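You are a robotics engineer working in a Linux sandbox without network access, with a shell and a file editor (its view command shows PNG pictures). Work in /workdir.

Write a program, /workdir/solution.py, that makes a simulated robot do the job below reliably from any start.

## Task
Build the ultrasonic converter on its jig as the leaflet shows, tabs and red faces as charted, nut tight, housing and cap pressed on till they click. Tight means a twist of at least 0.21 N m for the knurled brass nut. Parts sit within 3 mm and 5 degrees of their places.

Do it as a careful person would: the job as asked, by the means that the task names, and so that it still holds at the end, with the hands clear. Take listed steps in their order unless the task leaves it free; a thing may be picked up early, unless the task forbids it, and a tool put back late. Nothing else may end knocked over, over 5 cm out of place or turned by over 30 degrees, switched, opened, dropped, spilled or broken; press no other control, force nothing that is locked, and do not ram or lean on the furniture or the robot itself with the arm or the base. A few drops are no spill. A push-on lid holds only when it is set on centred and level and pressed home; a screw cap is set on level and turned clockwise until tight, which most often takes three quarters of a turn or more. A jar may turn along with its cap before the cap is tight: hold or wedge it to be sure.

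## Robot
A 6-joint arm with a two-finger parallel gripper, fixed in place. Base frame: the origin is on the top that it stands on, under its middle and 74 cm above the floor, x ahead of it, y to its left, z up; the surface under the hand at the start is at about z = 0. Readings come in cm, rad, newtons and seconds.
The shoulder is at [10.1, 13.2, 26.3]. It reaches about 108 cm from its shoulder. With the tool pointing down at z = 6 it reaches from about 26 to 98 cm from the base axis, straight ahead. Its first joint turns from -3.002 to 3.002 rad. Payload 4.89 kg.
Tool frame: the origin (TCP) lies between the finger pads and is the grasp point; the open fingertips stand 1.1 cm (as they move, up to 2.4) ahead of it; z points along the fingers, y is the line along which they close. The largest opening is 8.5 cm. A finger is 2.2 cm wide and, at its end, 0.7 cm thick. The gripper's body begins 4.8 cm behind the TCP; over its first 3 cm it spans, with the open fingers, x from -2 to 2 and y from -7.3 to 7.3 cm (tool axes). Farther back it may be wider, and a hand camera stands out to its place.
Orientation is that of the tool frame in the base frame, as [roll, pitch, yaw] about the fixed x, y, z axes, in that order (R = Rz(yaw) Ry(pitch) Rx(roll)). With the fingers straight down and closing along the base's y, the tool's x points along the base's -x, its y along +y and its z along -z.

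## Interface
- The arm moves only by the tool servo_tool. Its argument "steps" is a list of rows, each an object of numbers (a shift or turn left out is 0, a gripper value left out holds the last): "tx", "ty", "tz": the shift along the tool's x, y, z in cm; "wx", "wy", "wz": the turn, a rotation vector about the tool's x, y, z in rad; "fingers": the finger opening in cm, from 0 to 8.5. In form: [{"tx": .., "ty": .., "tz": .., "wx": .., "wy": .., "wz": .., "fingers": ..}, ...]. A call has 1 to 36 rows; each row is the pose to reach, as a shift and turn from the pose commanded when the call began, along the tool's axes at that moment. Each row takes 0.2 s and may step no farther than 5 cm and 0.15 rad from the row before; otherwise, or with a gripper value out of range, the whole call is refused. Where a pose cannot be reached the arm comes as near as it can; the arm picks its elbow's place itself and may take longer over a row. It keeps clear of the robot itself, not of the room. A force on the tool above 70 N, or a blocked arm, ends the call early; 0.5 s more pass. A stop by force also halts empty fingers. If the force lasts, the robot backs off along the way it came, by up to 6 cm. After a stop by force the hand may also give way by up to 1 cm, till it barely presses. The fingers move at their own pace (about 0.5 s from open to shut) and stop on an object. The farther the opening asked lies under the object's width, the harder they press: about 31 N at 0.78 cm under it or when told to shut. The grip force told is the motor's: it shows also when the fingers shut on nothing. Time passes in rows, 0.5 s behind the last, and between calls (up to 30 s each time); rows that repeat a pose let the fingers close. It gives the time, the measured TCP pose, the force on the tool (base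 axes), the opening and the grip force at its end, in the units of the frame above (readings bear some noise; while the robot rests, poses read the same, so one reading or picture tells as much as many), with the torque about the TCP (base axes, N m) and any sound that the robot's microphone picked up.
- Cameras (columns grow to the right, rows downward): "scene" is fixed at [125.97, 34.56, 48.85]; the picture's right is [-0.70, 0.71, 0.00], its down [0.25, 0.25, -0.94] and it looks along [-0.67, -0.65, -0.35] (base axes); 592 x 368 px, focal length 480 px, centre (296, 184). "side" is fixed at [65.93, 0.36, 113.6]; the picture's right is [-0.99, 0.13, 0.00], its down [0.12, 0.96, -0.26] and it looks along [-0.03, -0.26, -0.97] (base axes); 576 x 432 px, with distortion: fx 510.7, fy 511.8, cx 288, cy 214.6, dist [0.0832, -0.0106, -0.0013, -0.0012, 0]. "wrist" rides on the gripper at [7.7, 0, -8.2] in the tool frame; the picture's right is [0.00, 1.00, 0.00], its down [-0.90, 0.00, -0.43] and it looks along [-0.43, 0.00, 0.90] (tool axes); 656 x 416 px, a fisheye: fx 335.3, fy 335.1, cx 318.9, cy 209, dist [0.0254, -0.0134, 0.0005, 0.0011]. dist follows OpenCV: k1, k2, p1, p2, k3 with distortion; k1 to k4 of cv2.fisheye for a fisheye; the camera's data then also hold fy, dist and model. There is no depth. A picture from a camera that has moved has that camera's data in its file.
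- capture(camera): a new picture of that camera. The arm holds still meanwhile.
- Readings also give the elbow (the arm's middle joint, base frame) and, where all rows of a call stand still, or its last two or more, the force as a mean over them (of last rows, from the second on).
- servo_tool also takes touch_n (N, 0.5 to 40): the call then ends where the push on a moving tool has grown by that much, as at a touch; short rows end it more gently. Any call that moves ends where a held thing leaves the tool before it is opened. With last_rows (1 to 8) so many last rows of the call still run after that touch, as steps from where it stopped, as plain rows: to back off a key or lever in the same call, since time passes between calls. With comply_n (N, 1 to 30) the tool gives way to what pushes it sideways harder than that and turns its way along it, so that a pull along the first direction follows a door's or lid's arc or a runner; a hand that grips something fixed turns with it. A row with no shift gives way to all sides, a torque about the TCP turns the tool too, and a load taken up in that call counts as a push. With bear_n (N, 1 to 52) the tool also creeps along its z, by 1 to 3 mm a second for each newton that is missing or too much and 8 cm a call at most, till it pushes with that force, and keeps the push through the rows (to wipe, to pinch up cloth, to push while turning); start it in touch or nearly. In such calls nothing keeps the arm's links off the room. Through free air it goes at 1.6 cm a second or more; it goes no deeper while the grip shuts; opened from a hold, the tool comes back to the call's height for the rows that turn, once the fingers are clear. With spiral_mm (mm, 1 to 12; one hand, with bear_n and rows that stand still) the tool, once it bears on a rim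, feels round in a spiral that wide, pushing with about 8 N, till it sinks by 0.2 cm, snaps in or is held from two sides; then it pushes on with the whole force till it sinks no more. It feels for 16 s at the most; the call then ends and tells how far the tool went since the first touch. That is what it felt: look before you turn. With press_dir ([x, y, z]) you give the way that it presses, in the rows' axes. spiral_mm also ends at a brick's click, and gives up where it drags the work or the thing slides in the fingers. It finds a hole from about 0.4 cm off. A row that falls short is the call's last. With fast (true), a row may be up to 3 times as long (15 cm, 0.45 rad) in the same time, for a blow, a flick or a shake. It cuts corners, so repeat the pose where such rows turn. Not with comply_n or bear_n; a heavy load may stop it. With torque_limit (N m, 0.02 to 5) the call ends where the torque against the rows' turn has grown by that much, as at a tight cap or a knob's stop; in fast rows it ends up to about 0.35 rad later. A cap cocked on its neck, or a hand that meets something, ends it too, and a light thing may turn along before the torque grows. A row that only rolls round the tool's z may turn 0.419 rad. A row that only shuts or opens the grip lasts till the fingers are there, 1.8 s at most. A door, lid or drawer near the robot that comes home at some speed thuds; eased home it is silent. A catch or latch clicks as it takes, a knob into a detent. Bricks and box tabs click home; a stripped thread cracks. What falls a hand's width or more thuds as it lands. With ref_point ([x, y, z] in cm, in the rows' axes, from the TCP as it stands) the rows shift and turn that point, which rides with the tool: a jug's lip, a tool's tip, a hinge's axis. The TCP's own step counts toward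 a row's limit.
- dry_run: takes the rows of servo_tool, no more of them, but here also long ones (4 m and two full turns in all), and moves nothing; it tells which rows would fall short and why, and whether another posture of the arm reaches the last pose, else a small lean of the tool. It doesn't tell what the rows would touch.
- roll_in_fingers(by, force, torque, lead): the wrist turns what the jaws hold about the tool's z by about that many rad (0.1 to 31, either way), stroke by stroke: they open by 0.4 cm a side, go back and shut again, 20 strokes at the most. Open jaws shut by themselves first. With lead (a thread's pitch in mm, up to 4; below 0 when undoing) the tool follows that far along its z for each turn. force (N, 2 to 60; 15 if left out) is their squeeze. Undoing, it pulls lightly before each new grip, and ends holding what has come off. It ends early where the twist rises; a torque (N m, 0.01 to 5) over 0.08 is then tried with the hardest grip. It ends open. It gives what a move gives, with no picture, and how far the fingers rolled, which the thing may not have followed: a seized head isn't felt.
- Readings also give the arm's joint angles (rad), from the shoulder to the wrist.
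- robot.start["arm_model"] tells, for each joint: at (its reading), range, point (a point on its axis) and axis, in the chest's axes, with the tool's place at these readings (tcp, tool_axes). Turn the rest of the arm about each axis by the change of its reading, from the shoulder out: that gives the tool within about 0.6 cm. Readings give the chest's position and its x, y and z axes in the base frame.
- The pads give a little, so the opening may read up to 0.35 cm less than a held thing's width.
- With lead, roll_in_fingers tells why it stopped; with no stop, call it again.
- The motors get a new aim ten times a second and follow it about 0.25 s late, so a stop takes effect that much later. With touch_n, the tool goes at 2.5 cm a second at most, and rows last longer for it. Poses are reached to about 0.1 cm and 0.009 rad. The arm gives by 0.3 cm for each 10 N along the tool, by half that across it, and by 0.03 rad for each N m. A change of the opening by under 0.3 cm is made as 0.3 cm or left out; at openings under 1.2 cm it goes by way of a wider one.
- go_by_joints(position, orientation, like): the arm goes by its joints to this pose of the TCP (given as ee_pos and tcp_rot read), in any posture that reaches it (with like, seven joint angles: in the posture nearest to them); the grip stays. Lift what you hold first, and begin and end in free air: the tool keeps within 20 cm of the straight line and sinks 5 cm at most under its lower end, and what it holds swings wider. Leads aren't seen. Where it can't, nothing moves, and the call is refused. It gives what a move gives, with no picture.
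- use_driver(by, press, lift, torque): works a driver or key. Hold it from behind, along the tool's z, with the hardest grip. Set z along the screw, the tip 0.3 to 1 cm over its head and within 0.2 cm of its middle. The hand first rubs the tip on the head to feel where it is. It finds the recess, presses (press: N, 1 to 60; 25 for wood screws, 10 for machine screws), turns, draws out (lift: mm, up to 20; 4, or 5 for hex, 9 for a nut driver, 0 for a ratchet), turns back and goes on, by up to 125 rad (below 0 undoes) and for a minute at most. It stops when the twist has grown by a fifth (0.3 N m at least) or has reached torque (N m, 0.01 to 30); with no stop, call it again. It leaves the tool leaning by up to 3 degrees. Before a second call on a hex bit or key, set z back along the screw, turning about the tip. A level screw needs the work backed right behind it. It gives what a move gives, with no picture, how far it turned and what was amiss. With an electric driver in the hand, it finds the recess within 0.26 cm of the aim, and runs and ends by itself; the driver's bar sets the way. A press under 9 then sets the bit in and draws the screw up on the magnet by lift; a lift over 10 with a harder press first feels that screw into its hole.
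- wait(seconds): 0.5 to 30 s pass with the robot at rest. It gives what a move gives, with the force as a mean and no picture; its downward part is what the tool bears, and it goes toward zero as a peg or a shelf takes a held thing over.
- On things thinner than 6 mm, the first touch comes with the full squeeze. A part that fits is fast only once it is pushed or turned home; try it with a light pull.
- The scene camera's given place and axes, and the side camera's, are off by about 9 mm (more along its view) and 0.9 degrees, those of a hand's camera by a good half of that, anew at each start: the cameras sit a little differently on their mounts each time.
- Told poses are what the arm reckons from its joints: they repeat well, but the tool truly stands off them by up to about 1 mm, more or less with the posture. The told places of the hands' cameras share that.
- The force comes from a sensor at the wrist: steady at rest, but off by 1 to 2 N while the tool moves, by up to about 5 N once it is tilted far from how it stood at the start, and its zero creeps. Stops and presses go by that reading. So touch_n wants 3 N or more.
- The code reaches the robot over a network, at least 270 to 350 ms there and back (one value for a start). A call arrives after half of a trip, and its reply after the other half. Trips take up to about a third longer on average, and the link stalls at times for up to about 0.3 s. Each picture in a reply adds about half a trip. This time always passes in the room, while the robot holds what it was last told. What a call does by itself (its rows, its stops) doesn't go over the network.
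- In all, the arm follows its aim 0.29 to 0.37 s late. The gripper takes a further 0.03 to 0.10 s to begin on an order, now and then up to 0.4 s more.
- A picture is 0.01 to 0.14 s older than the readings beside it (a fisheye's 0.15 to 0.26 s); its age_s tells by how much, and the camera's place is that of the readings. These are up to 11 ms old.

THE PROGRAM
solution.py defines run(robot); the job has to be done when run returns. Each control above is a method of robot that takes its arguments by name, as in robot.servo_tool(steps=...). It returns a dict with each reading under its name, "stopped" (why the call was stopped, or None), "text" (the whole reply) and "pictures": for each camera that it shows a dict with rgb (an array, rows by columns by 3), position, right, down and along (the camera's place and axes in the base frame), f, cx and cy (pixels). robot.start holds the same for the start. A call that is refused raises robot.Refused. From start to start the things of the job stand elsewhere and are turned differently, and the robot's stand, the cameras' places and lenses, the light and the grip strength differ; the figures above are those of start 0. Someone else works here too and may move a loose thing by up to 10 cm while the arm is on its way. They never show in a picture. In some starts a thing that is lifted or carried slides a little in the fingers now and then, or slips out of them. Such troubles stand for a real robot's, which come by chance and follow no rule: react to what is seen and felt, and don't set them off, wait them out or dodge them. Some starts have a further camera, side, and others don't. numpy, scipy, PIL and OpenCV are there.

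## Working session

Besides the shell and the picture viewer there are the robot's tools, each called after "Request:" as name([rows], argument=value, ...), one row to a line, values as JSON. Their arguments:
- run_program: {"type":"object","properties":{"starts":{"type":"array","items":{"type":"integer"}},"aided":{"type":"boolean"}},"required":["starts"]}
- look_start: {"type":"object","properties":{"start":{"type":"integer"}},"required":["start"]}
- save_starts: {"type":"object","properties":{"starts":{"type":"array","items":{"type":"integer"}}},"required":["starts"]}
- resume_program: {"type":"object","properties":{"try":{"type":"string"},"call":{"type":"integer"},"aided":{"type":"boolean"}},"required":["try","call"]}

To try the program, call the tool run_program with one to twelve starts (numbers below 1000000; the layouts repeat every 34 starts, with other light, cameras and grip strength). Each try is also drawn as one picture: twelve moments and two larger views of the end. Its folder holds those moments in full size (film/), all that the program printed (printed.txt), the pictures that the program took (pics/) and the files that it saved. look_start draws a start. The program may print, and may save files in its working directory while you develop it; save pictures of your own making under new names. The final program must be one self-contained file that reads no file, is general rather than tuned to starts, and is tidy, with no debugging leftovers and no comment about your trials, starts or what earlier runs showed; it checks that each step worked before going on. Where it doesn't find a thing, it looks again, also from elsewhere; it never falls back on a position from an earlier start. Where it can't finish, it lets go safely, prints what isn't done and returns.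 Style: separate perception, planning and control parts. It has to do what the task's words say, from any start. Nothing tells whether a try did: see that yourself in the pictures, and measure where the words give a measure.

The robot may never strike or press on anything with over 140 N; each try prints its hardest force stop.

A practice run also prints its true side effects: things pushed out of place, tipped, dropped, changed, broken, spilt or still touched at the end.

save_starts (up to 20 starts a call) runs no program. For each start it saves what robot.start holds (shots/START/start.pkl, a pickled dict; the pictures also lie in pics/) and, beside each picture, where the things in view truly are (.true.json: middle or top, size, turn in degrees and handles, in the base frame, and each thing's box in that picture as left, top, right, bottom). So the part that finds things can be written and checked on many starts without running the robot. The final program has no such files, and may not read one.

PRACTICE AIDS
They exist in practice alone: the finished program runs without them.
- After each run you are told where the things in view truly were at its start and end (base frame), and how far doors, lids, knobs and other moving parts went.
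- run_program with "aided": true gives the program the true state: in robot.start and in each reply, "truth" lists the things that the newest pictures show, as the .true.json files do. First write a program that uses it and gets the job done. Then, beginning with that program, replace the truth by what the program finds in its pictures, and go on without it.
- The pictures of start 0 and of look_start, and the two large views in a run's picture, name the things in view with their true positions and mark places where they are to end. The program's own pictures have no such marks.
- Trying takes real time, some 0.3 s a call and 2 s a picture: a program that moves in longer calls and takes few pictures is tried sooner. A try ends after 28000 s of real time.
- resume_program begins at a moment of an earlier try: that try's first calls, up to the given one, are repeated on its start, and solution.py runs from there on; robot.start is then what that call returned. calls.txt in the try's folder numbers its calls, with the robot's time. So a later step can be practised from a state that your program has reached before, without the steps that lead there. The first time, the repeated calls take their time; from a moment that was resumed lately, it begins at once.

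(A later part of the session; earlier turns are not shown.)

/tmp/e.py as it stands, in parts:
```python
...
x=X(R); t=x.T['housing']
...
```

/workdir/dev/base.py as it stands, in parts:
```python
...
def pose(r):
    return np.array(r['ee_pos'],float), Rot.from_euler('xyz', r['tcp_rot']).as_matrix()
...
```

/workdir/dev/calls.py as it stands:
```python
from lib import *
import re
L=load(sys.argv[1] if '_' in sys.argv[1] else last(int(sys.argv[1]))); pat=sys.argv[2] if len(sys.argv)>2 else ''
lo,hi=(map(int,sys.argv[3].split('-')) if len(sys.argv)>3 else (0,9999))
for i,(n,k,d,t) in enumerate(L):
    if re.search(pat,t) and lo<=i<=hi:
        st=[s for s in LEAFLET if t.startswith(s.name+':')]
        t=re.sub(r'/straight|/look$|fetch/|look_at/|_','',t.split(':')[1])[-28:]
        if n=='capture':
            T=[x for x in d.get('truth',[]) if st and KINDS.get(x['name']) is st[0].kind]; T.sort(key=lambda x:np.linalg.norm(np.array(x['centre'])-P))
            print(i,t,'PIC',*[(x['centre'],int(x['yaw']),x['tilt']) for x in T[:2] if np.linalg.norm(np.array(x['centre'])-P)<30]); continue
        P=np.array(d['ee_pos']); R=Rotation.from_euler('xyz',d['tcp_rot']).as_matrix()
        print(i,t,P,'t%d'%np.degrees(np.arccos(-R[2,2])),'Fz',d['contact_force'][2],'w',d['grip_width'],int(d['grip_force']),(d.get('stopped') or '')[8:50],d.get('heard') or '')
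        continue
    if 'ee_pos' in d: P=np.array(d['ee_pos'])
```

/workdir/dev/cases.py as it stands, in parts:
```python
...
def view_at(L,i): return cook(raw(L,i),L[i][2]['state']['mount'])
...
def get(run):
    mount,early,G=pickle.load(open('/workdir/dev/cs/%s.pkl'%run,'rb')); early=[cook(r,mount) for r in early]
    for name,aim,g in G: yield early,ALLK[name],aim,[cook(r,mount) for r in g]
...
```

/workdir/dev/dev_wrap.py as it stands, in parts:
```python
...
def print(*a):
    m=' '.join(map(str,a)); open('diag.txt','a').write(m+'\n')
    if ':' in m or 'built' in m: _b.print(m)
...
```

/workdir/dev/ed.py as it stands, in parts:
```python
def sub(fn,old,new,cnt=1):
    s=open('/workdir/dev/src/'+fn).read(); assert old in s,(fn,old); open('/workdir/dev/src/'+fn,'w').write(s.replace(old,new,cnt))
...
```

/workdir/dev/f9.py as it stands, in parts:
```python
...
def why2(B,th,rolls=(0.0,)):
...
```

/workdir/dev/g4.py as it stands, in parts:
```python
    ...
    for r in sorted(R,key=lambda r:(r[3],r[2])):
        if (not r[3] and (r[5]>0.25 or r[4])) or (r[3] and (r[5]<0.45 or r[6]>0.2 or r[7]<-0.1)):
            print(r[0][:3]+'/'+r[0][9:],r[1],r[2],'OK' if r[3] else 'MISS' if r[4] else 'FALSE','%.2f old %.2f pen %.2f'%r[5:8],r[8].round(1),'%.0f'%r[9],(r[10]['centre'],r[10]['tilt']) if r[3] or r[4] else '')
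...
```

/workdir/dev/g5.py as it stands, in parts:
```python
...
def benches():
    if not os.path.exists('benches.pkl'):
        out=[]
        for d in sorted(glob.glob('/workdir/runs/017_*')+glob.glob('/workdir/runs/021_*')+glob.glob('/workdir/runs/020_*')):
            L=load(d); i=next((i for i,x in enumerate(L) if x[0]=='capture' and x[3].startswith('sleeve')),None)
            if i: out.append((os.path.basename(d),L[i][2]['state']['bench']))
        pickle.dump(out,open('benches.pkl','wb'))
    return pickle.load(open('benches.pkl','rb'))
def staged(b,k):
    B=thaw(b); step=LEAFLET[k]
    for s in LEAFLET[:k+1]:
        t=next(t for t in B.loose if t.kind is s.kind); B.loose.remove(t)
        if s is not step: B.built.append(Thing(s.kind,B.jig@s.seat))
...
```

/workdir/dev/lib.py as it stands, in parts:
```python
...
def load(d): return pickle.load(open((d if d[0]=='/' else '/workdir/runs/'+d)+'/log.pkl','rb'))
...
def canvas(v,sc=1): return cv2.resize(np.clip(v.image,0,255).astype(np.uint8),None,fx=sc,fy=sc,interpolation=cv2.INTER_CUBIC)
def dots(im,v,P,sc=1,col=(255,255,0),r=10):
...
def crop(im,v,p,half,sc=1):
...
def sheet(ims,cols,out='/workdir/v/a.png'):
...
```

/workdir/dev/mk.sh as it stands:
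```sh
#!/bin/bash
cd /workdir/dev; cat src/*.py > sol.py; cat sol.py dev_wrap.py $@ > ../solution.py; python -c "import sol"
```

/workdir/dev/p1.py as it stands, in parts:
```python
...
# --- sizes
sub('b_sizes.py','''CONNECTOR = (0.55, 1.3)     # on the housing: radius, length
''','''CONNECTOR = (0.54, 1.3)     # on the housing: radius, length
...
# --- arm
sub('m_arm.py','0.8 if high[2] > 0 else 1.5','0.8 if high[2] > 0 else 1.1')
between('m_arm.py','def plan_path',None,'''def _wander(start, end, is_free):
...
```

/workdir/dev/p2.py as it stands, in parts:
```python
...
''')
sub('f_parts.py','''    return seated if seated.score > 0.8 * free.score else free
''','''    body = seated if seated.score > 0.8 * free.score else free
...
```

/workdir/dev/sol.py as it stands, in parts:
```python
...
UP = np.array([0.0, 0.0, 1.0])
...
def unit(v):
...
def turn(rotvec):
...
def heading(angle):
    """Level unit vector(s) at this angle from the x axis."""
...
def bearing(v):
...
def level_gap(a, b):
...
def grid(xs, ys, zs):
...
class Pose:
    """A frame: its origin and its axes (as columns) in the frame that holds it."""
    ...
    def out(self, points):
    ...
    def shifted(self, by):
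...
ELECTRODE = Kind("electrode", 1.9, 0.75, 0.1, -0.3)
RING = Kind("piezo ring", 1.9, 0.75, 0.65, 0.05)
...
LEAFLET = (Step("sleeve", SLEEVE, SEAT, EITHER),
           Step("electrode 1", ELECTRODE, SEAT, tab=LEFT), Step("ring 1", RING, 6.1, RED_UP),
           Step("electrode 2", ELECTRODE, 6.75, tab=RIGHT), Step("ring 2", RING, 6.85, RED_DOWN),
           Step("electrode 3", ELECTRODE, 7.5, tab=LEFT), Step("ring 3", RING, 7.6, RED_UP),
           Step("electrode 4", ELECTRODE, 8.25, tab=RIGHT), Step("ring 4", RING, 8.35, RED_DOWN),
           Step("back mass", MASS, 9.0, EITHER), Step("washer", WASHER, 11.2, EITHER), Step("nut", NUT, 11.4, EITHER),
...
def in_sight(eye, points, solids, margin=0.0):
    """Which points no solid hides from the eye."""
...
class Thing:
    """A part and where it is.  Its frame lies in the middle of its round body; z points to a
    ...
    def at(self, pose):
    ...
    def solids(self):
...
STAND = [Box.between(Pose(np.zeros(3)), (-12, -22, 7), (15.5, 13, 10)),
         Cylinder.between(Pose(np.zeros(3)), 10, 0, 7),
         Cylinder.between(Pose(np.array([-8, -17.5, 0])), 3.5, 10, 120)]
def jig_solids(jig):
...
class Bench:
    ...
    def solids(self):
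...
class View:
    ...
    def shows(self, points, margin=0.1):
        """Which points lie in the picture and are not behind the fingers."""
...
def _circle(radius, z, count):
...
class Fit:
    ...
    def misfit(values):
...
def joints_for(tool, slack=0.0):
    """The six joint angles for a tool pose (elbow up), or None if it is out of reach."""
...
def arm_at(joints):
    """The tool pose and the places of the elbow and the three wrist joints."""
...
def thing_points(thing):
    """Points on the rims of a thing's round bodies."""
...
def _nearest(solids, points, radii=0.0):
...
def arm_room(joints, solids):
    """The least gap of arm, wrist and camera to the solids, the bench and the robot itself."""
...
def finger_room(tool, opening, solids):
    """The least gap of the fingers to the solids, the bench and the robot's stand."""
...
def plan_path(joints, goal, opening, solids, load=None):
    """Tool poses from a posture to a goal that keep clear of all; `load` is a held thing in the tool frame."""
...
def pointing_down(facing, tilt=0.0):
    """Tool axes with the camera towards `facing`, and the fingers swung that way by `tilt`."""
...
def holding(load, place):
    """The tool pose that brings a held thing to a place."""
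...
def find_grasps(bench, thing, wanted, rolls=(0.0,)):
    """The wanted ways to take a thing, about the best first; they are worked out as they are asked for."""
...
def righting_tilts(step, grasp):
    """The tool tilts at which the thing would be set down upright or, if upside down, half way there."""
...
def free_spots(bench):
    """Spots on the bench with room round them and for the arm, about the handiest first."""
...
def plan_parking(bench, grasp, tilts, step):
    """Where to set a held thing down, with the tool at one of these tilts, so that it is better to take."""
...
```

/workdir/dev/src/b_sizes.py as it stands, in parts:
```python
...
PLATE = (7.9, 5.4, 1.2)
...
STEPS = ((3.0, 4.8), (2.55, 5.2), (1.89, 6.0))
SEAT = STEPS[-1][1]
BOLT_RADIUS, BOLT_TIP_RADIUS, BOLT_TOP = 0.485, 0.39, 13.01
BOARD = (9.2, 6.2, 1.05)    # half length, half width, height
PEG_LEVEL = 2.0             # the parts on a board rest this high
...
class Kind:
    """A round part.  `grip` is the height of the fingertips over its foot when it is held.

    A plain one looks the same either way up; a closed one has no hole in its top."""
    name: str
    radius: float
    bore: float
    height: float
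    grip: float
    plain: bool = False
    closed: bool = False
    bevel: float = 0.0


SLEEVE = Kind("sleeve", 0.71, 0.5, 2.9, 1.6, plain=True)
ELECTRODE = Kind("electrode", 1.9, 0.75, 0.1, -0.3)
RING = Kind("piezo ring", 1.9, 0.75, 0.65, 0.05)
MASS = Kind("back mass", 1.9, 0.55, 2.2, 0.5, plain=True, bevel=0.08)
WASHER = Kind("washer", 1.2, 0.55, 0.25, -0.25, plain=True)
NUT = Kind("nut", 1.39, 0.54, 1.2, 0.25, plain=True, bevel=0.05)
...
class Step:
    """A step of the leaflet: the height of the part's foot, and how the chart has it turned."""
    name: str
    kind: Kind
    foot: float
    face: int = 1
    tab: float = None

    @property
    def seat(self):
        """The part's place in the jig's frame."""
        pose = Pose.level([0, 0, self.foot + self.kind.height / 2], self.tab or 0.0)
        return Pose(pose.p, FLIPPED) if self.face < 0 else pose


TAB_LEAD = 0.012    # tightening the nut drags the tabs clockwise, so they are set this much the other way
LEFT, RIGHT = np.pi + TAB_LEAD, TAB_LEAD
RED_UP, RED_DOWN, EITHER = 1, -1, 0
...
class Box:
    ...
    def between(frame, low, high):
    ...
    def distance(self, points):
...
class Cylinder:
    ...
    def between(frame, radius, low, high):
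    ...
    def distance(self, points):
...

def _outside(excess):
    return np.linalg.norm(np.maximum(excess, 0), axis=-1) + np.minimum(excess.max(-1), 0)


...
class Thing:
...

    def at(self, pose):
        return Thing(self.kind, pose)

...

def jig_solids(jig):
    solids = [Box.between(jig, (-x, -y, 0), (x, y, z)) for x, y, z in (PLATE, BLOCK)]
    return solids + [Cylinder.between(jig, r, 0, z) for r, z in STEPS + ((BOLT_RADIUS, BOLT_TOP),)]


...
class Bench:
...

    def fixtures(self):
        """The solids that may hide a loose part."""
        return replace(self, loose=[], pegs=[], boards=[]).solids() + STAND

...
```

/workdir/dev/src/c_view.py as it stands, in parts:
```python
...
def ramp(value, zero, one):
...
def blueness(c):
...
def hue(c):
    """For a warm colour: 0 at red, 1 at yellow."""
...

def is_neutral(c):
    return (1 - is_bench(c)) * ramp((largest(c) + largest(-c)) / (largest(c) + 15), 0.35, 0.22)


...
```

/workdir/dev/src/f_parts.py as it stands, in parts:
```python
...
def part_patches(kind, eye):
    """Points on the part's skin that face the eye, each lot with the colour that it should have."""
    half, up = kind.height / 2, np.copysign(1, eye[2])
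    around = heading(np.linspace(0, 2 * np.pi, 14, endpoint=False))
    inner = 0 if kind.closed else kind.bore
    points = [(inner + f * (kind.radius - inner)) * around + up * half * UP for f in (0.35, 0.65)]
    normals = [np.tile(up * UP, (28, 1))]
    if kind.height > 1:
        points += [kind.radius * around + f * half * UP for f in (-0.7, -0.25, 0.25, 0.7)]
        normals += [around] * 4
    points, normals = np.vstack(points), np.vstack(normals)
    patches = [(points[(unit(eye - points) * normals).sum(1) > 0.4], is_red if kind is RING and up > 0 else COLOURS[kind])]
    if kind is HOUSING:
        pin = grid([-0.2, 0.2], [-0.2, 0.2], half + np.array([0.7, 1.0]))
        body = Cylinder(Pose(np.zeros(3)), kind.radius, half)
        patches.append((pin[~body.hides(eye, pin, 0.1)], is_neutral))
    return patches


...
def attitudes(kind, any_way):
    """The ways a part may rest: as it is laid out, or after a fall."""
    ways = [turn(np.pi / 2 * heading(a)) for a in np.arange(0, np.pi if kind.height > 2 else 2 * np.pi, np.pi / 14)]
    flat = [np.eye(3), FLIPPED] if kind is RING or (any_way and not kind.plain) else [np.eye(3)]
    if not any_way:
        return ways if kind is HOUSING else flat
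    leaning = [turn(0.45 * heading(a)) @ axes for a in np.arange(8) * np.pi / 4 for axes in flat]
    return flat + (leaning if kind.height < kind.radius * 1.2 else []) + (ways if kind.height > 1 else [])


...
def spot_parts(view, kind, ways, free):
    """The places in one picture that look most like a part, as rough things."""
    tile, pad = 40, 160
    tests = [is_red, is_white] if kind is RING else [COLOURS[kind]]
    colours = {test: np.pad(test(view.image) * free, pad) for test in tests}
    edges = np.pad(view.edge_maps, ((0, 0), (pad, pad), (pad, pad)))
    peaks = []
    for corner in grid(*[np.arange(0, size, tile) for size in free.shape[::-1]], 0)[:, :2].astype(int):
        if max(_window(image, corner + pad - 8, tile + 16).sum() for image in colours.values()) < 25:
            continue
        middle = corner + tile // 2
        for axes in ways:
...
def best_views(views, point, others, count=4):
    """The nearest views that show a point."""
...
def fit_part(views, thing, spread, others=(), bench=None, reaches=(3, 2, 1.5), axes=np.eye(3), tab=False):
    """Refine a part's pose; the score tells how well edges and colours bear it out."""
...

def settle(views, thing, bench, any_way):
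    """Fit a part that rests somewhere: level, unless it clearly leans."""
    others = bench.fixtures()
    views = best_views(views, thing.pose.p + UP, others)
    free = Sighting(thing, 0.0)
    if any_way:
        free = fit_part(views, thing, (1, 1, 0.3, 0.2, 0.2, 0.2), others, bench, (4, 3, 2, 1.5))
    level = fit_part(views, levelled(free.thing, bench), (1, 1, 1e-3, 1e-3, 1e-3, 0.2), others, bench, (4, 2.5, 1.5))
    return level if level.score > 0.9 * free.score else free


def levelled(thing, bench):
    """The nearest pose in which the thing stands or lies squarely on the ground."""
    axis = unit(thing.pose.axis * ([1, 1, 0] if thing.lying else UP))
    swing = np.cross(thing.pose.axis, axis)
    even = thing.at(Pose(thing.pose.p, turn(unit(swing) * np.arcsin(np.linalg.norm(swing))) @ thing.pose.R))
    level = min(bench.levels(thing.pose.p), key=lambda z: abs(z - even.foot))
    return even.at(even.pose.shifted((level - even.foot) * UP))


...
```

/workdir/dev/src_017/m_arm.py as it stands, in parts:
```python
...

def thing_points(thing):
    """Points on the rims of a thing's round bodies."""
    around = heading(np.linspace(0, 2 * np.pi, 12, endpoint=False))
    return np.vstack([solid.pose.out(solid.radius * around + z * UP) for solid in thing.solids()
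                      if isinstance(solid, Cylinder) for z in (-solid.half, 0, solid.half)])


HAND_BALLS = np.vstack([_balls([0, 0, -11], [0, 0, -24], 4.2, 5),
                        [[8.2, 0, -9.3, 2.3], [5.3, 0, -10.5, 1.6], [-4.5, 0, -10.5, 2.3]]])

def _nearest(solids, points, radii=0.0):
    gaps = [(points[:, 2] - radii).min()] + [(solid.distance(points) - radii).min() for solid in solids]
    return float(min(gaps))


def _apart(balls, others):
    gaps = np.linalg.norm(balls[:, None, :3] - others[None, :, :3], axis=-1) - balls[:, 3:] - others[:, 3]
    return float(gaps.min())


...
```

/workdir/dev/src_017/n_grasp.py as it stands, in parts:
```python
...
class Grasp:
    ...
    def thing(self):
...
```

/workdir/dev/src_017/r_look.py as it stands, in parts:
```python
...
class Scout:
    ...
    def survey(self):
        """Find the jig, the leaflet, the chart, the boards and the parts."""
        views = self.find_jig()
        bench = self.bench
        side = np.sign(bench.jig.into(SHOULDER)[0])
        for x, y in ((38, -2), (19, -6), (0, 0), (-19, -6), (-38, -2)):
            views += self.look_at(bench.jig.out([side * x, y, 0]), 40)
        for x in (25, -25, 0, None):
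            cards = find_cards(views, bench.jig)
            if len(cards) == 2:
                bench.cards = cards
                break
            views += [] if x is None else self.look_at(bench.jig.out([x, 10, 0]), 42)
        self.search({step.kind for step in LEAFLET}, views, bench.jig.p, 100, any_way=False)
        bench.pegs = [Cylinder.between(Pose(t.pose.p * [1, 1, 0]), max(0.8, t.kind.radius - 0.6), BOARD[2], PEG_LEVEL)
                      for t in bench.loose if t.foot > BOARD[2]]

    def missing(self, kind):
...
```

```bash
cd /workdir/dev; cat > g6.py <<'E'
from g5 import *
from f9 import why2
name,b=[x for x in benches() if x[0]=='021_start24'][0]
for k,att in ((13,np.pi/2),(13,np.pi),(4,np.pi/2),(3,np.pi)):
    B,step,t=staged(b,k); spot=next(free_spots(B)); print(step.name,att,spot)
    for yaw in (0,1.5):
        R=turn(yaw*UP)@turn([att,0,0])
        if step.kind is ELECTRODE: R=R@turn([0,-.27,0])
        th=Thing(step.kind,Pose(spot,R)); th=th.at(th.pose.shifted(-th.foot*UP)); why2(B,th)
        seen=set()
        for g in find_grasps(B,th,partial(righting_tilts,step)):
            key=(round(np.degrees(g.slant)),g.gape)
            if key in seen or g.gape<1: continue
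            seen.add(key); out=[]
            for tilt in righting_tilts(step,g):
                parked=g.load.at(Pose(spot,pointing_down(0,tilt)@g.load.pose.R)); parked=parked.at(parked.pose.shifted(-parked.foot*UP)); tool=holding(g.load,parked.pose)
                out.append('t%d drop %.2f'%(np.degrees(tilt),0.1-finger_room(tool,g.width,[])))
            print('    slant',key[0],out,end=';')
        print()
E
python g6.py
```

```text
cap 1.5707963267948966 [ 31.58 -72.1    0.01]
    0:ik1,OK1 10:ik1,OK1 -10:ik1,OK1 20:ik1,OK1 -20:ik1,OK1 30:ik2 -30:ik1,arm1 40:ik2 -40:ik1,arm1 50:ik2 -50:ik1,arm1 60:ik2 -60:ik1,fing1 70:ik2 -70:ik1,fing1

    0:OK2 10:OK2 -10:OK2 20:OK2 -20:arm1,OK1 30:OK2 -30:arm1,OK1 40:OK1,arm1 -40:arm2 50:OK1,arm1 -50:arm2 60:arm1,ik1 -60:ik1,arm1 70:ik2 -70:ik2

cap 3.141592653589793 [ 31.58 -72.1    0.01]
    0:OK22,ik2 10:OK22,ik2 -10:OK22,ik2 20:OK22,ik2 -20:arm1,OK21,ik2 30:OK12,ik7,arm5 -30:arm12,OK7,ik5 40:OK5,ik9,arm10 -40:arm15,OK2,ik7 50:OK4,ik11,arm9 -50:arm15,ik9 60:arm8,ik12,fing4 -60:ik10,fing4,arm10 70:ik21,arm1,fing2 -70:ik17,fing5,arm2
    slant 160 ['t70 drop 0.57'];    slant 150 ['t60 drop 0.62'];    slant 140 ['t49 drop 0.59'];    slant -130 ['t-40 drop 0.43'];
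    0:OK22,ik2 10:OK23,ik1 -10:OK22,ik2 20:OK23,ik1 -20:OK21,ik3 30:ik5,OK13,arm6 -30:arm11,OK9,ik4 40:ik10,arm10,OK4 -40:arm14,OK2,ik8 50:ik10,arm10,OK4 -50:arm16,ik8 60:ik13,fing4,arm7 -60:arm9,fing5,ik10 70:ik20,fing2,arm2 -70:arm3,fing4,ik17
    slant 160 ['t70 drop 0.57'];    slant 150 ['t60 drop 0.62'];    slant 140 ['t49 drop 0.59'];    slant -130 ['t-40 drop 0.43'];
ring 2 1.5707963267948966 [ 31.58 -72.1    0.01]
    0:ik1,OK1 10:ik1 -10:OK1 20:ik1 -20:OK1 30:ik1 -30:arm1 40:ik1 -40:arm1 50:ik2 -50:ik1,arm1 60:ik2 -60:ik1,arm1 70:ik2 -70:ik1,arm1
    slant -110 ['t70 drop 1.72'];
    0:OK2 10:OK1 -10:OK1 20:OK1 -20:OK1 30:OK1 -30:OK1 40:OK1 -40:arm1 50:arm1,fing1 -50:fing1,arm1 60:arm1,ik1 -60:ik1,arm1 70:ik2 -70:ik2
    slant -110 ['t70 drop 1.72'];    slant -120 ['t60 drop 1.56'];
electrode 2 3.141592653589793 [ 31.58 -72.1    0.01]
    10:OK2 -10:OK2 20:OK2 -20:OK2 50:ik2 -50:ik2 60:ik2 -60:ik2

    10:OK2 -10:OK1,ik1 20:OK2 -20:OK1,ik1 50:arm1,ik1 -50:arm2 60:arm1,ik1 -60:fing1,arm1
```

```bash
cd /workdir/dev; python calls.py 020_start25 'washer' 262-320 | grep -v "examine\|search" | cut -c1-130 | head -24; python calls.py 020_start16 'washer' 428-590 | grep  "take/" | cut -c1-130 | head -8;  python calls.py 020_start28 'housing' 425-445 | cut -c1-130 | tail -12
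```

```text
262 run/drop [ 54.36 -26.72  17.68] t0 Fz -0.3 w 3.15 0  thud
263 run/notedrop/letgo/fingers [ 54.37 -26.71  17.67] t0 Fz 0.0 w 3.96 0  
264 run/inspect/shift [ 54.37 -26.7   18.68] t0 Fz -0.8 w 3.96 0  
265 run/inspect PIC ([62.3, -32.1, 0.1], 12, 180)
266 run/inspect/travel [ 50.02 -27.44  22.85] t17 Fz -0.4 w 8.51 0  
267 run/inspect/look PIC ([62.3, -32.1, 0.1], 12, 180)
268 run/inspect/travel [ 50.44 -28.37  22.79] t17 Fz -0.9 w 8.51 0  
269 run/inspect/look PIC ([62.3, -32.1, 0.1], 12, 180)
270 run/inspect/travel [ 51.04 -27.16  22.07] t10 Fz -0.4 w 8.51 0  
271 run/inspect/travel [ 51.68 -27.02  22.74] t17 Fz -0.2 w 8.51 0  
272 run/inspect/look PIC ([62.3, -32.1, 0.1], 12, 180)
281 run/travel [ 62.3  -32.1    9.69] t1 Fz 0.8 w 3.96 0  
282 run/travel [ 62.19 -32.16   9.42] t0 Fz 0.3 w 3.96 0  
283 run/isthere PIC ([62.3, -32.1, 0.1], 12, 180)
284 run/take/reachin [ 62.13 -32.1    5.08] t0 Fz -0.1 w 3.96 0  
285 run/take/reachin [ 62.18 -32.2    2.45] t0 Fz 0.7 w 3.96 0  
286 run/take/fingers [ 62.21 -32.16   2.65] t0 Fz 4.5 w 1.89 0  
287 run/take/fingers [ 62.21 -32.15   2.66] t0 Fz 0.1 w 3.89 0  
288 run/take [ 62.19 -32.14   9.27] t0 Fz -0.3 w 3.89 0  
297 run/travel [ 62.25 -32.78  10.25] t4 Fz 0.0 w 3.91 0  
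298 run/travel [ 62.48 -32.61   9.45] t0 Fz 0.2 w 3.91 0  
299 run/isthere PIC ([62.6, -32.6, 0.1], 8, 180)
300 run/take/reachin [ 62.59 -32.6    5.  ] t0 Fz 0.0 w 3.91 0  
301 run/take/reachin [ 62.57 -32.7    2.49] t0 Fz 0.4 w 3.91 0  
459 run/take/reachin [51.67 33.61  6.03] t22 Fz 0.6 w 3.88 0  
460 run/take/reachin [51.21 32.75  3.64] t22 Fz 0.8 w 3.88 0  
461 run/take/fingers [51.22 32.77  3.7 ] t21 Fz 2.8 w 1.88 0  
462 run/take/fingers [51.18 32.7   3.59] t21 Fz 0.5 w 3.88 0  
483 run/take/reachin [52.42 32.78  5.96] t26 Fz 0.2 w 3.96 0  
484 run/take/reachin [51.55 32.21  3.58] t25 Fz 0.3 w 3.96 0  
485 run/take/fingers [51.68 32.13  3.74] t25 Fz 3.6 w 2.0 1  
486 run/take/fingers [51.68 32.14  3.74] t25 Fz 0.1 w 3.88 0  
430 run/park/lower/shift [37.07 79.92  3.18] t10 Fz 0.2 w 5.52 22 in row 13: the force on the tool changed b 
431 run/park/lower/shift [37.01 79.97  3.28] t10 Fz -0.6 w 5.52 22  
432 run/park/lower/letgo/fingers [37.   79.97  3.27] t10 Fz 0.5 w 7.28 0  
433 run/park/lower [35.8  79.93 10.18] t10 Fz 0.3 w 7.28 0  
434 run/travel [39.83 80.17 10.24] t16 Fz 0.1 w 7.28 0  
435 run/travel [40.28 79.95  9.78] t19 Fz 0.4 w 7.28 0  
436 run/isthere PIC ([36.9, 80.6, 2.9], -90, 90)
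437 run/take/reachin [38.5  80.62  5.51] t20 Fz -0.4 w 7.28 0  
438 run/take/reachin [37.64 80.54  3.17] t20 Fz -0.1 w 7.28 0  
439 run/take/fingers [37.68 80.54  3.22] t19 Fz 2.7 w 5.64 27  
440 run/take PIC ([36.9, 80.6, 2.8], -90, 90)
441 run/take [39.54 80.61  9.76] t19 Fz -1.2 w 5.64 27  
```

```bash
cd /workdir/dev; cat > g7.py <<'E'
from cases import *
from sol import _nearest
L=load('020_start28'); v=view_at(L,440); B=v.bench; g=v.grasp; q=np.delete(L[441][2]['joint angles'],2); step=LEAFLET[12]; del L
P=plan_parking(B,g,righting_tilts(step,g),step); goal=holding(g.load,P).shifted(3*UP); e=joints_for(goal)
print(q,e,goal.p,righting_tilts(step,g))
S=B.solids()
for x in (q,e):
    t=arm_at(x)[0]; print(finger_room(t,5.6,S),arm_room(x,S),_nearest(S+STAND,t.out(thing_points(g.load))))
t0=time.time(); print(plan_path(q,goal,5.6,S,g.load) is not None,time.time()-t0)
E
python g7.py
```

```text
[ 0.94  1.3   0.34  1.44  1.29 -2.23] [0.85 0.98 1.31 1.51 0.5  0.73] [21.8  70.87  9.02] [np.float64(1.2224453606246986)]
7.5639635430328465 5.061401323984538 6.582383246310826
6.653645425588801 4.4245405768359545 3.0000348130837757
True 0.2595818042755127
```

```bash
cd /workdir/dev; cat > g8.py <<'E'
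from cases import *
from sol import _circle
ims=[]
for n,(early,K,aim,g) in enumerate(get('020_start19')):
    B=g[0].bench
    if n==0:
        for v in early[2:6]:
            c=min((B.jig.out([x,y,1.2]) for x in (-6.8,6.8) for y in (-4.3,4.3) if v.shows(B.jig.out([x,y,1.2]),1)),key=lambda c:-level_gap(c,v.pose.p)*in_sight(v.pose.p,c+.3*UP,jig_solids(B.jig)))
            im=canvas(v,6); dots(im,v,np.vstack([c+_circle(.55,z,12)[:,:3] for z in (0,.5)]),6,r=16); ims.append(crop(im,v,c,20,6))
    if K is RING and 200<g[0].index<230:
        for v in g[:2]: ims.append(crop(canvas(v,3),v,[26.8,-39.2,3.0],40,3))
sheet(ims[:8],4)
E
python g8.py
```

```text
(no output)
```

View /workdir/v/a.png

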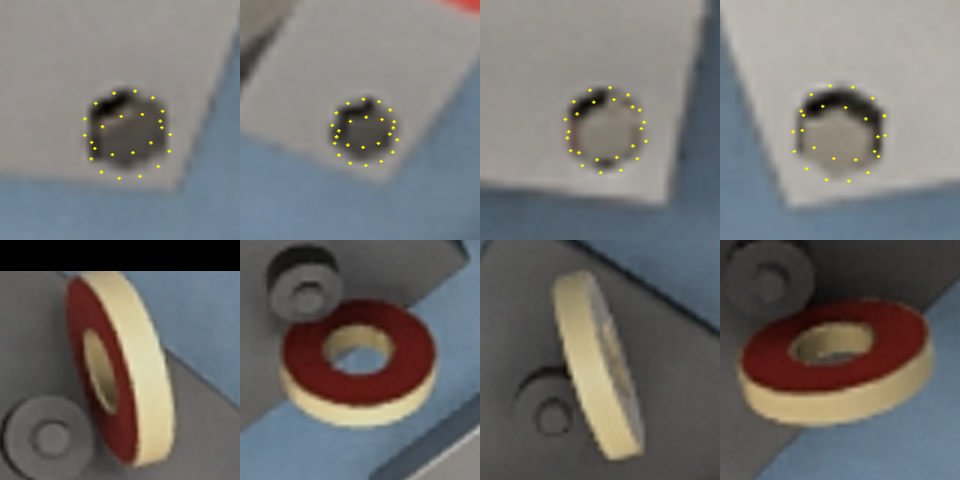

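```bash
cd /workdir/dev; cp -r src src_021; cat > p.py <<'E'
from ed import *
# ---- sizes
sub('b_sizes.py','''SEAT = STEPS''','''SCREW = (6.8, 4.3, 0.55, 1.6)   # the heads in the plate's corners: x, y, radius, height
SEAT = STEPS''')
sub('b_sizes.py','''    bevel: float = 0.0

''','''    bevel: float = 0.0

    @property
    def tipping(self):
        """The lean beyond which it falls on its side."""
        return float(np.arctan2(self.radius, self.height / 2))

''')
sub('b_sizes.py','''    def at(self, pose):
''','''    @property
    def points(self):
        """Points on the rims and along the middles of its round bodies."""
        around = np.vstack([heading(np.linspace(0, 2 * np.pi, 12, endpoint=False)), np.zeros(3)])
        return np.vstack([solid.pose.out(solid.radius * around + z * UP) for solid in self.solids()
                          if isinstance(solid, Cylinder) for z in (-solid.half, 0, solid.half)])

    def at(self, pose):
''')
sub('b_sizes.py','''def _outside(excess):''','''def nearest(solids, points, radii=0.0):
    """The least gap of points, or of balls round them, to the solids and the bench."""
    gaps = [(points[:, 2] - radii).min()] + [(solid.distance(points) - radii).min() for solid in solids]
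    return float(min(gaps))


def _outside(excess):''')
between('m_arm.py','def _nearest(','def _apart(','')
between('m_arm.py','def thing_points(','HAND_BALLS =','')
import re,glob
for f in glob.glob('src/*.py'):
    s=open(f).read(); s=s.replace('_nearest(','nearest('); s=re.sub(r'thing_points\((\w+)\)',r'\1.points',s); open(f,'w').write(s)
sub('b_sizes.py','''    def fixtures(self):''','''    def misfit(self, thing):
        """How far a supposed part would reach into something else, or float over it."""
        solids = self.solids() + STAND
        middles = np.array([solid.pose.p for solid in solids])
        gap = min(nearest(solids, thing.points), thing.solids()[0].distance(middles).min())
        return -gap if gap < 0 else gap / 2

    def fixtures(self):''')
sub('b_sizes.py','''def jig_solids(jig):''','''def screw_heads(jig):
    x, y, radius, top = SCREW
    return [Cylinder.between(jig @ Pose(corner), radius, PLATE[2], top) for corner in grid([-x, x], [-y, y], 0)]


def jig_solids(jig):''')
sub('r_look.py','''        bench.pegs = [Cylinder.between(Pose(t.pose.p * [1, 1, 0]), max(0.8, t.kind.radius - 0.6), BOARD[2], PEG_LEVEL)
                      for t in bench.loose if t.foot > BOARD[2]]
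''','''        bench.pegs = [Cylinder.between(Pose(t.pose.p * [1, 1, 0]), max(0.8, t.kind.radius - 0.6), BOARD[2], PEG_LEVEL)
                      for t in bench.loose if t.foot > BOARD[2]] + screw_heads(bench.jig)
''')
# ---- perception
sub('c_view.py','''def is_neutral(c):''','''def is_ivory(c):
    return ramp(-blueness(c), 0.05, 0.11) * ramp(hue(c), 0.55, 0.7) * ramp(c[..., 1], 70, 100)


def is_neutral(c):''')
sub('f_parts.py','''    inner = 0 if kind.closed else kind.bore
''','''    if kind is RING and abs(unit(eye)[2]) < 0.5:
        flank = kind.radius * heading(bearing(eye) + np.linspace(-1, 1, 7))
        return [(np.vstack([flank + z * UP for z in (-half / 3, half / 3)]), is_ivory)]
    inner = 0 if kind.closed else kind.bore
''')
sub('f_parts.py','tests = [is_red, is_white] if','tests = [is_red, is_white, is_ivory] if')
sub('f_parts.py','(ways if kind.height > 1 else [])','(ways if kind.height > 0.5 else [])')
between('f_parts.py','def settle(','def levelled(','''def settle(views, thing, bench, any_way):
    """Fit a part that rests somewhere: level, unless it clearly leans."""
    others = bench.fixtures()
    views = best_views(views, thing.pose.p + UP, others)
    if not any_way:
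        return fit_part(views, levelled(thing, bench), (1, 1, 1e-3, 1e-3, 1e-3, 0.2), others, bench, (4, 2.5, 1.5))
    free = fit_part(views, thing, (1, 1, 0.3, 0.2, 0.2, 0.2), others, bench, (4, 3, 2, 1.5))
    level = settle(views, free.thing, bench, False)
    for sighting in (free, level):
        sighting.score *= 1 - 0.5 * ramp(bench.misfit(sighting.thing), 0.15, 0.4)
    return level if level.score > 0.9 * free.score else free


''')
E
python p.py; ./mk.sh; sed -i 's/thing_points(\([a-z.]*\))/\1.points/g; s/from sol import _nearest//; s/_nearest(/nearest(/g' g*.py f9.py e3.py
sed -i 's/v.bench=thaw(r\[.state.\]\[.bench.\]);/v.bench=thaw(r["state"]["bench"]); v.bench.pegs+=screw_heads(v.bench.jig) if v.bench.jig and 0<len(v.bench.pegs)<=10 else [];/' cases.py
sed -i 's/others=B.fixtures(); old=.*/old=0/; s/pen=min.*/pen=B.misfit(s.thing)/; s/ or r\[6\]>0.2 or r\[7\]<-0.1/ or r[7]>0.15/; s/r\[5\]<0.45/r[5]<0.68/; s/r\[5\]>0.25 or r\[4\]/(r[5]>0.35 or (r[4] and r[2][0] in "pc"))/' g4.py; export OMP_NUM_THREADS=1 OPENBLAS_NUM_THREADS=1; python g4.py
```

```text
020/16 314 back mass MISS 0.51 old 0.00 pen 0.14 [-16.2  -7.6   3.8] 89 ([44.0, 27.5, 7.1], 0)
020/16 324 back mass MISS 0.51 old 0.00 pen 0.04 [ 17.5 -13.6   2.9] 83 ([44.0, 27.5, 7.1], 0)
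020/16 334 back mass FALSE 0.38 old 0.00 pen 0.11 [-15.9  -7.7   3.2] 84 
020/16 342 back mass FALSE 0.55 old 0.00 pen 0.05 [-7.1 -4.8  3.4] 84 
020/16 354 back mass FALSE 0.59 old 0.00 pen 0.06 [-0.  -4.3  3.3] 89 
020/16 364 back mass FALSE 0.46 old 0.00 pen 0.01 [1.1 4.4 3.1] 90 
020/16 374 back mass FALSE 0.50 old 0.00 pen 0.18 [-17.9  -5.    2.8] 28 
020/21 250 back mass FALSE 0.74 old 0.00 pen 0.00 [-19.3   1.4   1.1] 0 
020/21 267 back mass FALSE 0.75 old 0.00 pen 0.00 [-14.3   4.    1.1] 0 
020/19 519 cap FALSE 0.70 old 0.00 pen 0.00 [11.2  7.6  0.9] 90 
020/27 528 cap FALSE 0.78 old 0.00 pen 0.00 [ 26.1 -21.1   0.8] 0 
020/27 568 cap FALSE 0.69 old 0.00 pen 0.00 [ 1.4 -7.4  0.8] 0 
020/21 221 electrode FALSE 0.87 old 0.00 pen 0.00 [18.3  6.   2.1] 0 
020/19 386 housing FALSE 0.55 old 0.00 pen 0.02 [21.9 13.2  2.9] 90 
020/19 417 housing FALSE 0.64 old 0.00 pen 0.03 [20.3 -4.2  4. ] 90 
020/19 449 housing FALSE 0.60 old 0.00 pen 0.00 [30.1 11.9  2.9] 90 
020/21 560 housing FALSE 0.61 old 0.00 pen 0.01 [ 33.5 -14.4   2.9] 90 
020/25 521 housing FALSE 0.36 old 0.00 pen 0.22 [-7.1  9.3  2.9] 90 
020/19 348 nut FALSE 0.55 old 0.00 pen 0.02 [-20.9  19.3   1.5] 90 
020/21 511 nut FALSE 0.72 old 0.00 pen 0.00 [-5.2 -7.9  0.6] 0 
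020/21 528 nut FALSE 0.79 old 0.00 pen 0.00 [-13.1  -5.2   0.6] 0 
020/27 371 nut FALSE 0.80 old 0.00 pen 0.00 [ -5.8 -12.1   0.6] 0 
020/16 50 sleeve FALSE 0.42 old 0.00 pen 0.03 [3.9 4.1 1.9] 90 
020/16 58 sleeve FALSE 0.49 old 0.00 pen 0.01 [-3.7  4.6  2.7] 90 
020/16 441 washer MISS 0.50 old 0.00 pen 0.00 [ 23.9 -10.8   2.2] 0 ([49.3, 26.8, 1.3], 180)
020/16 452 washer FALSE 0.47 old 0.00 pen 0.13 [6.8 4.2 1.6] 22 
020/16 467 washer FALSE 0.39 old 0.00 pen 0.02 [15.6 -4.6  2.8] 32 
020/16 531 washer FALSE 0.50 old 0.00 pen 0.00 [14.3 -4.5  2.1] 0 
020/16 539 washer FALSE 0.45 old 0.00 pen 0.22 [-7.7 -4.3  2. ] 16 
020/16 549 washer FALSE 0.47 old 0.00 pen 0.20 [ 6.8 -4.3  1.2] 6 
020/21 296 washer FALSE 0.95 old 0.00 pen 0.00 [-19.1 -11.4   2.1] 0 
020/21 313 washer FALSE 0.84 old 0.00 pen 0.00 [-11.1 -11.6   0.1] 0 
020/28 273 washer MISS 0.40 old 0.00 pen 0.19 [-6.7  4.1  1.3] 7 ([11.6, 47.4, 1.0], 48)
020/28 281 washer FALSE 0.45 old 0.00 pen 0.16 [-6.8  4.3  1.3] 0 
020/28 289 washer FALSE 0.52 old 0.00 pen 0.15 [-6.9  4.2  1.6] 20 
020/27 264 back mass OK 0.68 old 0.00 pen 0.00 [-6.6 12.1  1.1] 0 ([57.6, -19.5, 1.1], 0)
020/21 680 cap OK 0.47 old 0.00 pen 0.00 [ 13.3 -10.2   0.9] 90 ([17.2, -62.2, 0.8], 90)
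020/28 461 cap OK 0.64 old 0.00 pen 0.00 [  2.3 -18.    0.8] 90 ([9.5, 38.7, 0.8], 90)
021/18 395 cap OK 0.62 old 0.00 pen 0.00 [ 36.4 -19.6   0.8] 0 ([14.6, -7.9, 0.8], 0)
020/25 143 electrode OK 0.66 old 0.00 pen 0.00 [21.8 -7.3  1.8] 16 ([29.3, -20.3, 2.4], 17)
020/16 638 housing OK 0.55 old 0.00 pen 0.00 [13.5  8.8  2.9] 90 ([56.9, 36.3, 2.9], 90)
020/16 669 housing OK 0.59 old 0.00 pen 0.01 [26.4  4.8  2.9] 90 ([70.9, 31.8, 2.9], 90)
020/25 418 housing OK 0.39 old 0.00 pen 0.00 [22.  11.1  2.9] 90 ([28.9, -39.6, 2.9], 90)
020/25 442 housing OK 0.30 old 0.00 pen 0.28 [27.   9.1  5.6] 1 ([24.0, -36.7, 5.2], 180)
020/28 384 housing OK 0.65 old 0.00 pen 0.00 [-38.4  10.3   2.9] 90 ([37.4, 78.9, 2.9], 90)
020/28 415 housing OK 0.55 old 0.00 pen 0.00 [-44.2  12.6   2.9] 90 ([40.4, 85.8, 2.9], 90)
021/31 332 housing OK 0.57 old 0.00 pen 0.00 [42.8  5.   2.9] 90 ([31.8, -91.4, 2.9], 90)
021/43 319 housing OK 0.64 old 0.00 pen 0.04 [48.   4.2  2.9] 90 ([31.3, -101.4, 2.9], 90)
020/28 332 nut OK 0.67 old 0.00 pen 0.00 [-4.8  1.4  1.9] 3 ([28.8, 45.8, 1.8], 0)
020/16 149 piezo ring OK 0.64 old 0.00 pen 0.02 [-30.3  -4.4   2.2] 16 ([13.6, 23.0, 2.1], 18)
020/19 317 washer OK 0.54 old 0.00 pen 0.25 [-17.   -5.9   1.9] 35 ([21.7, -37.0, 2.0], 140)
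134 70 time 3.4 max 6.6
```

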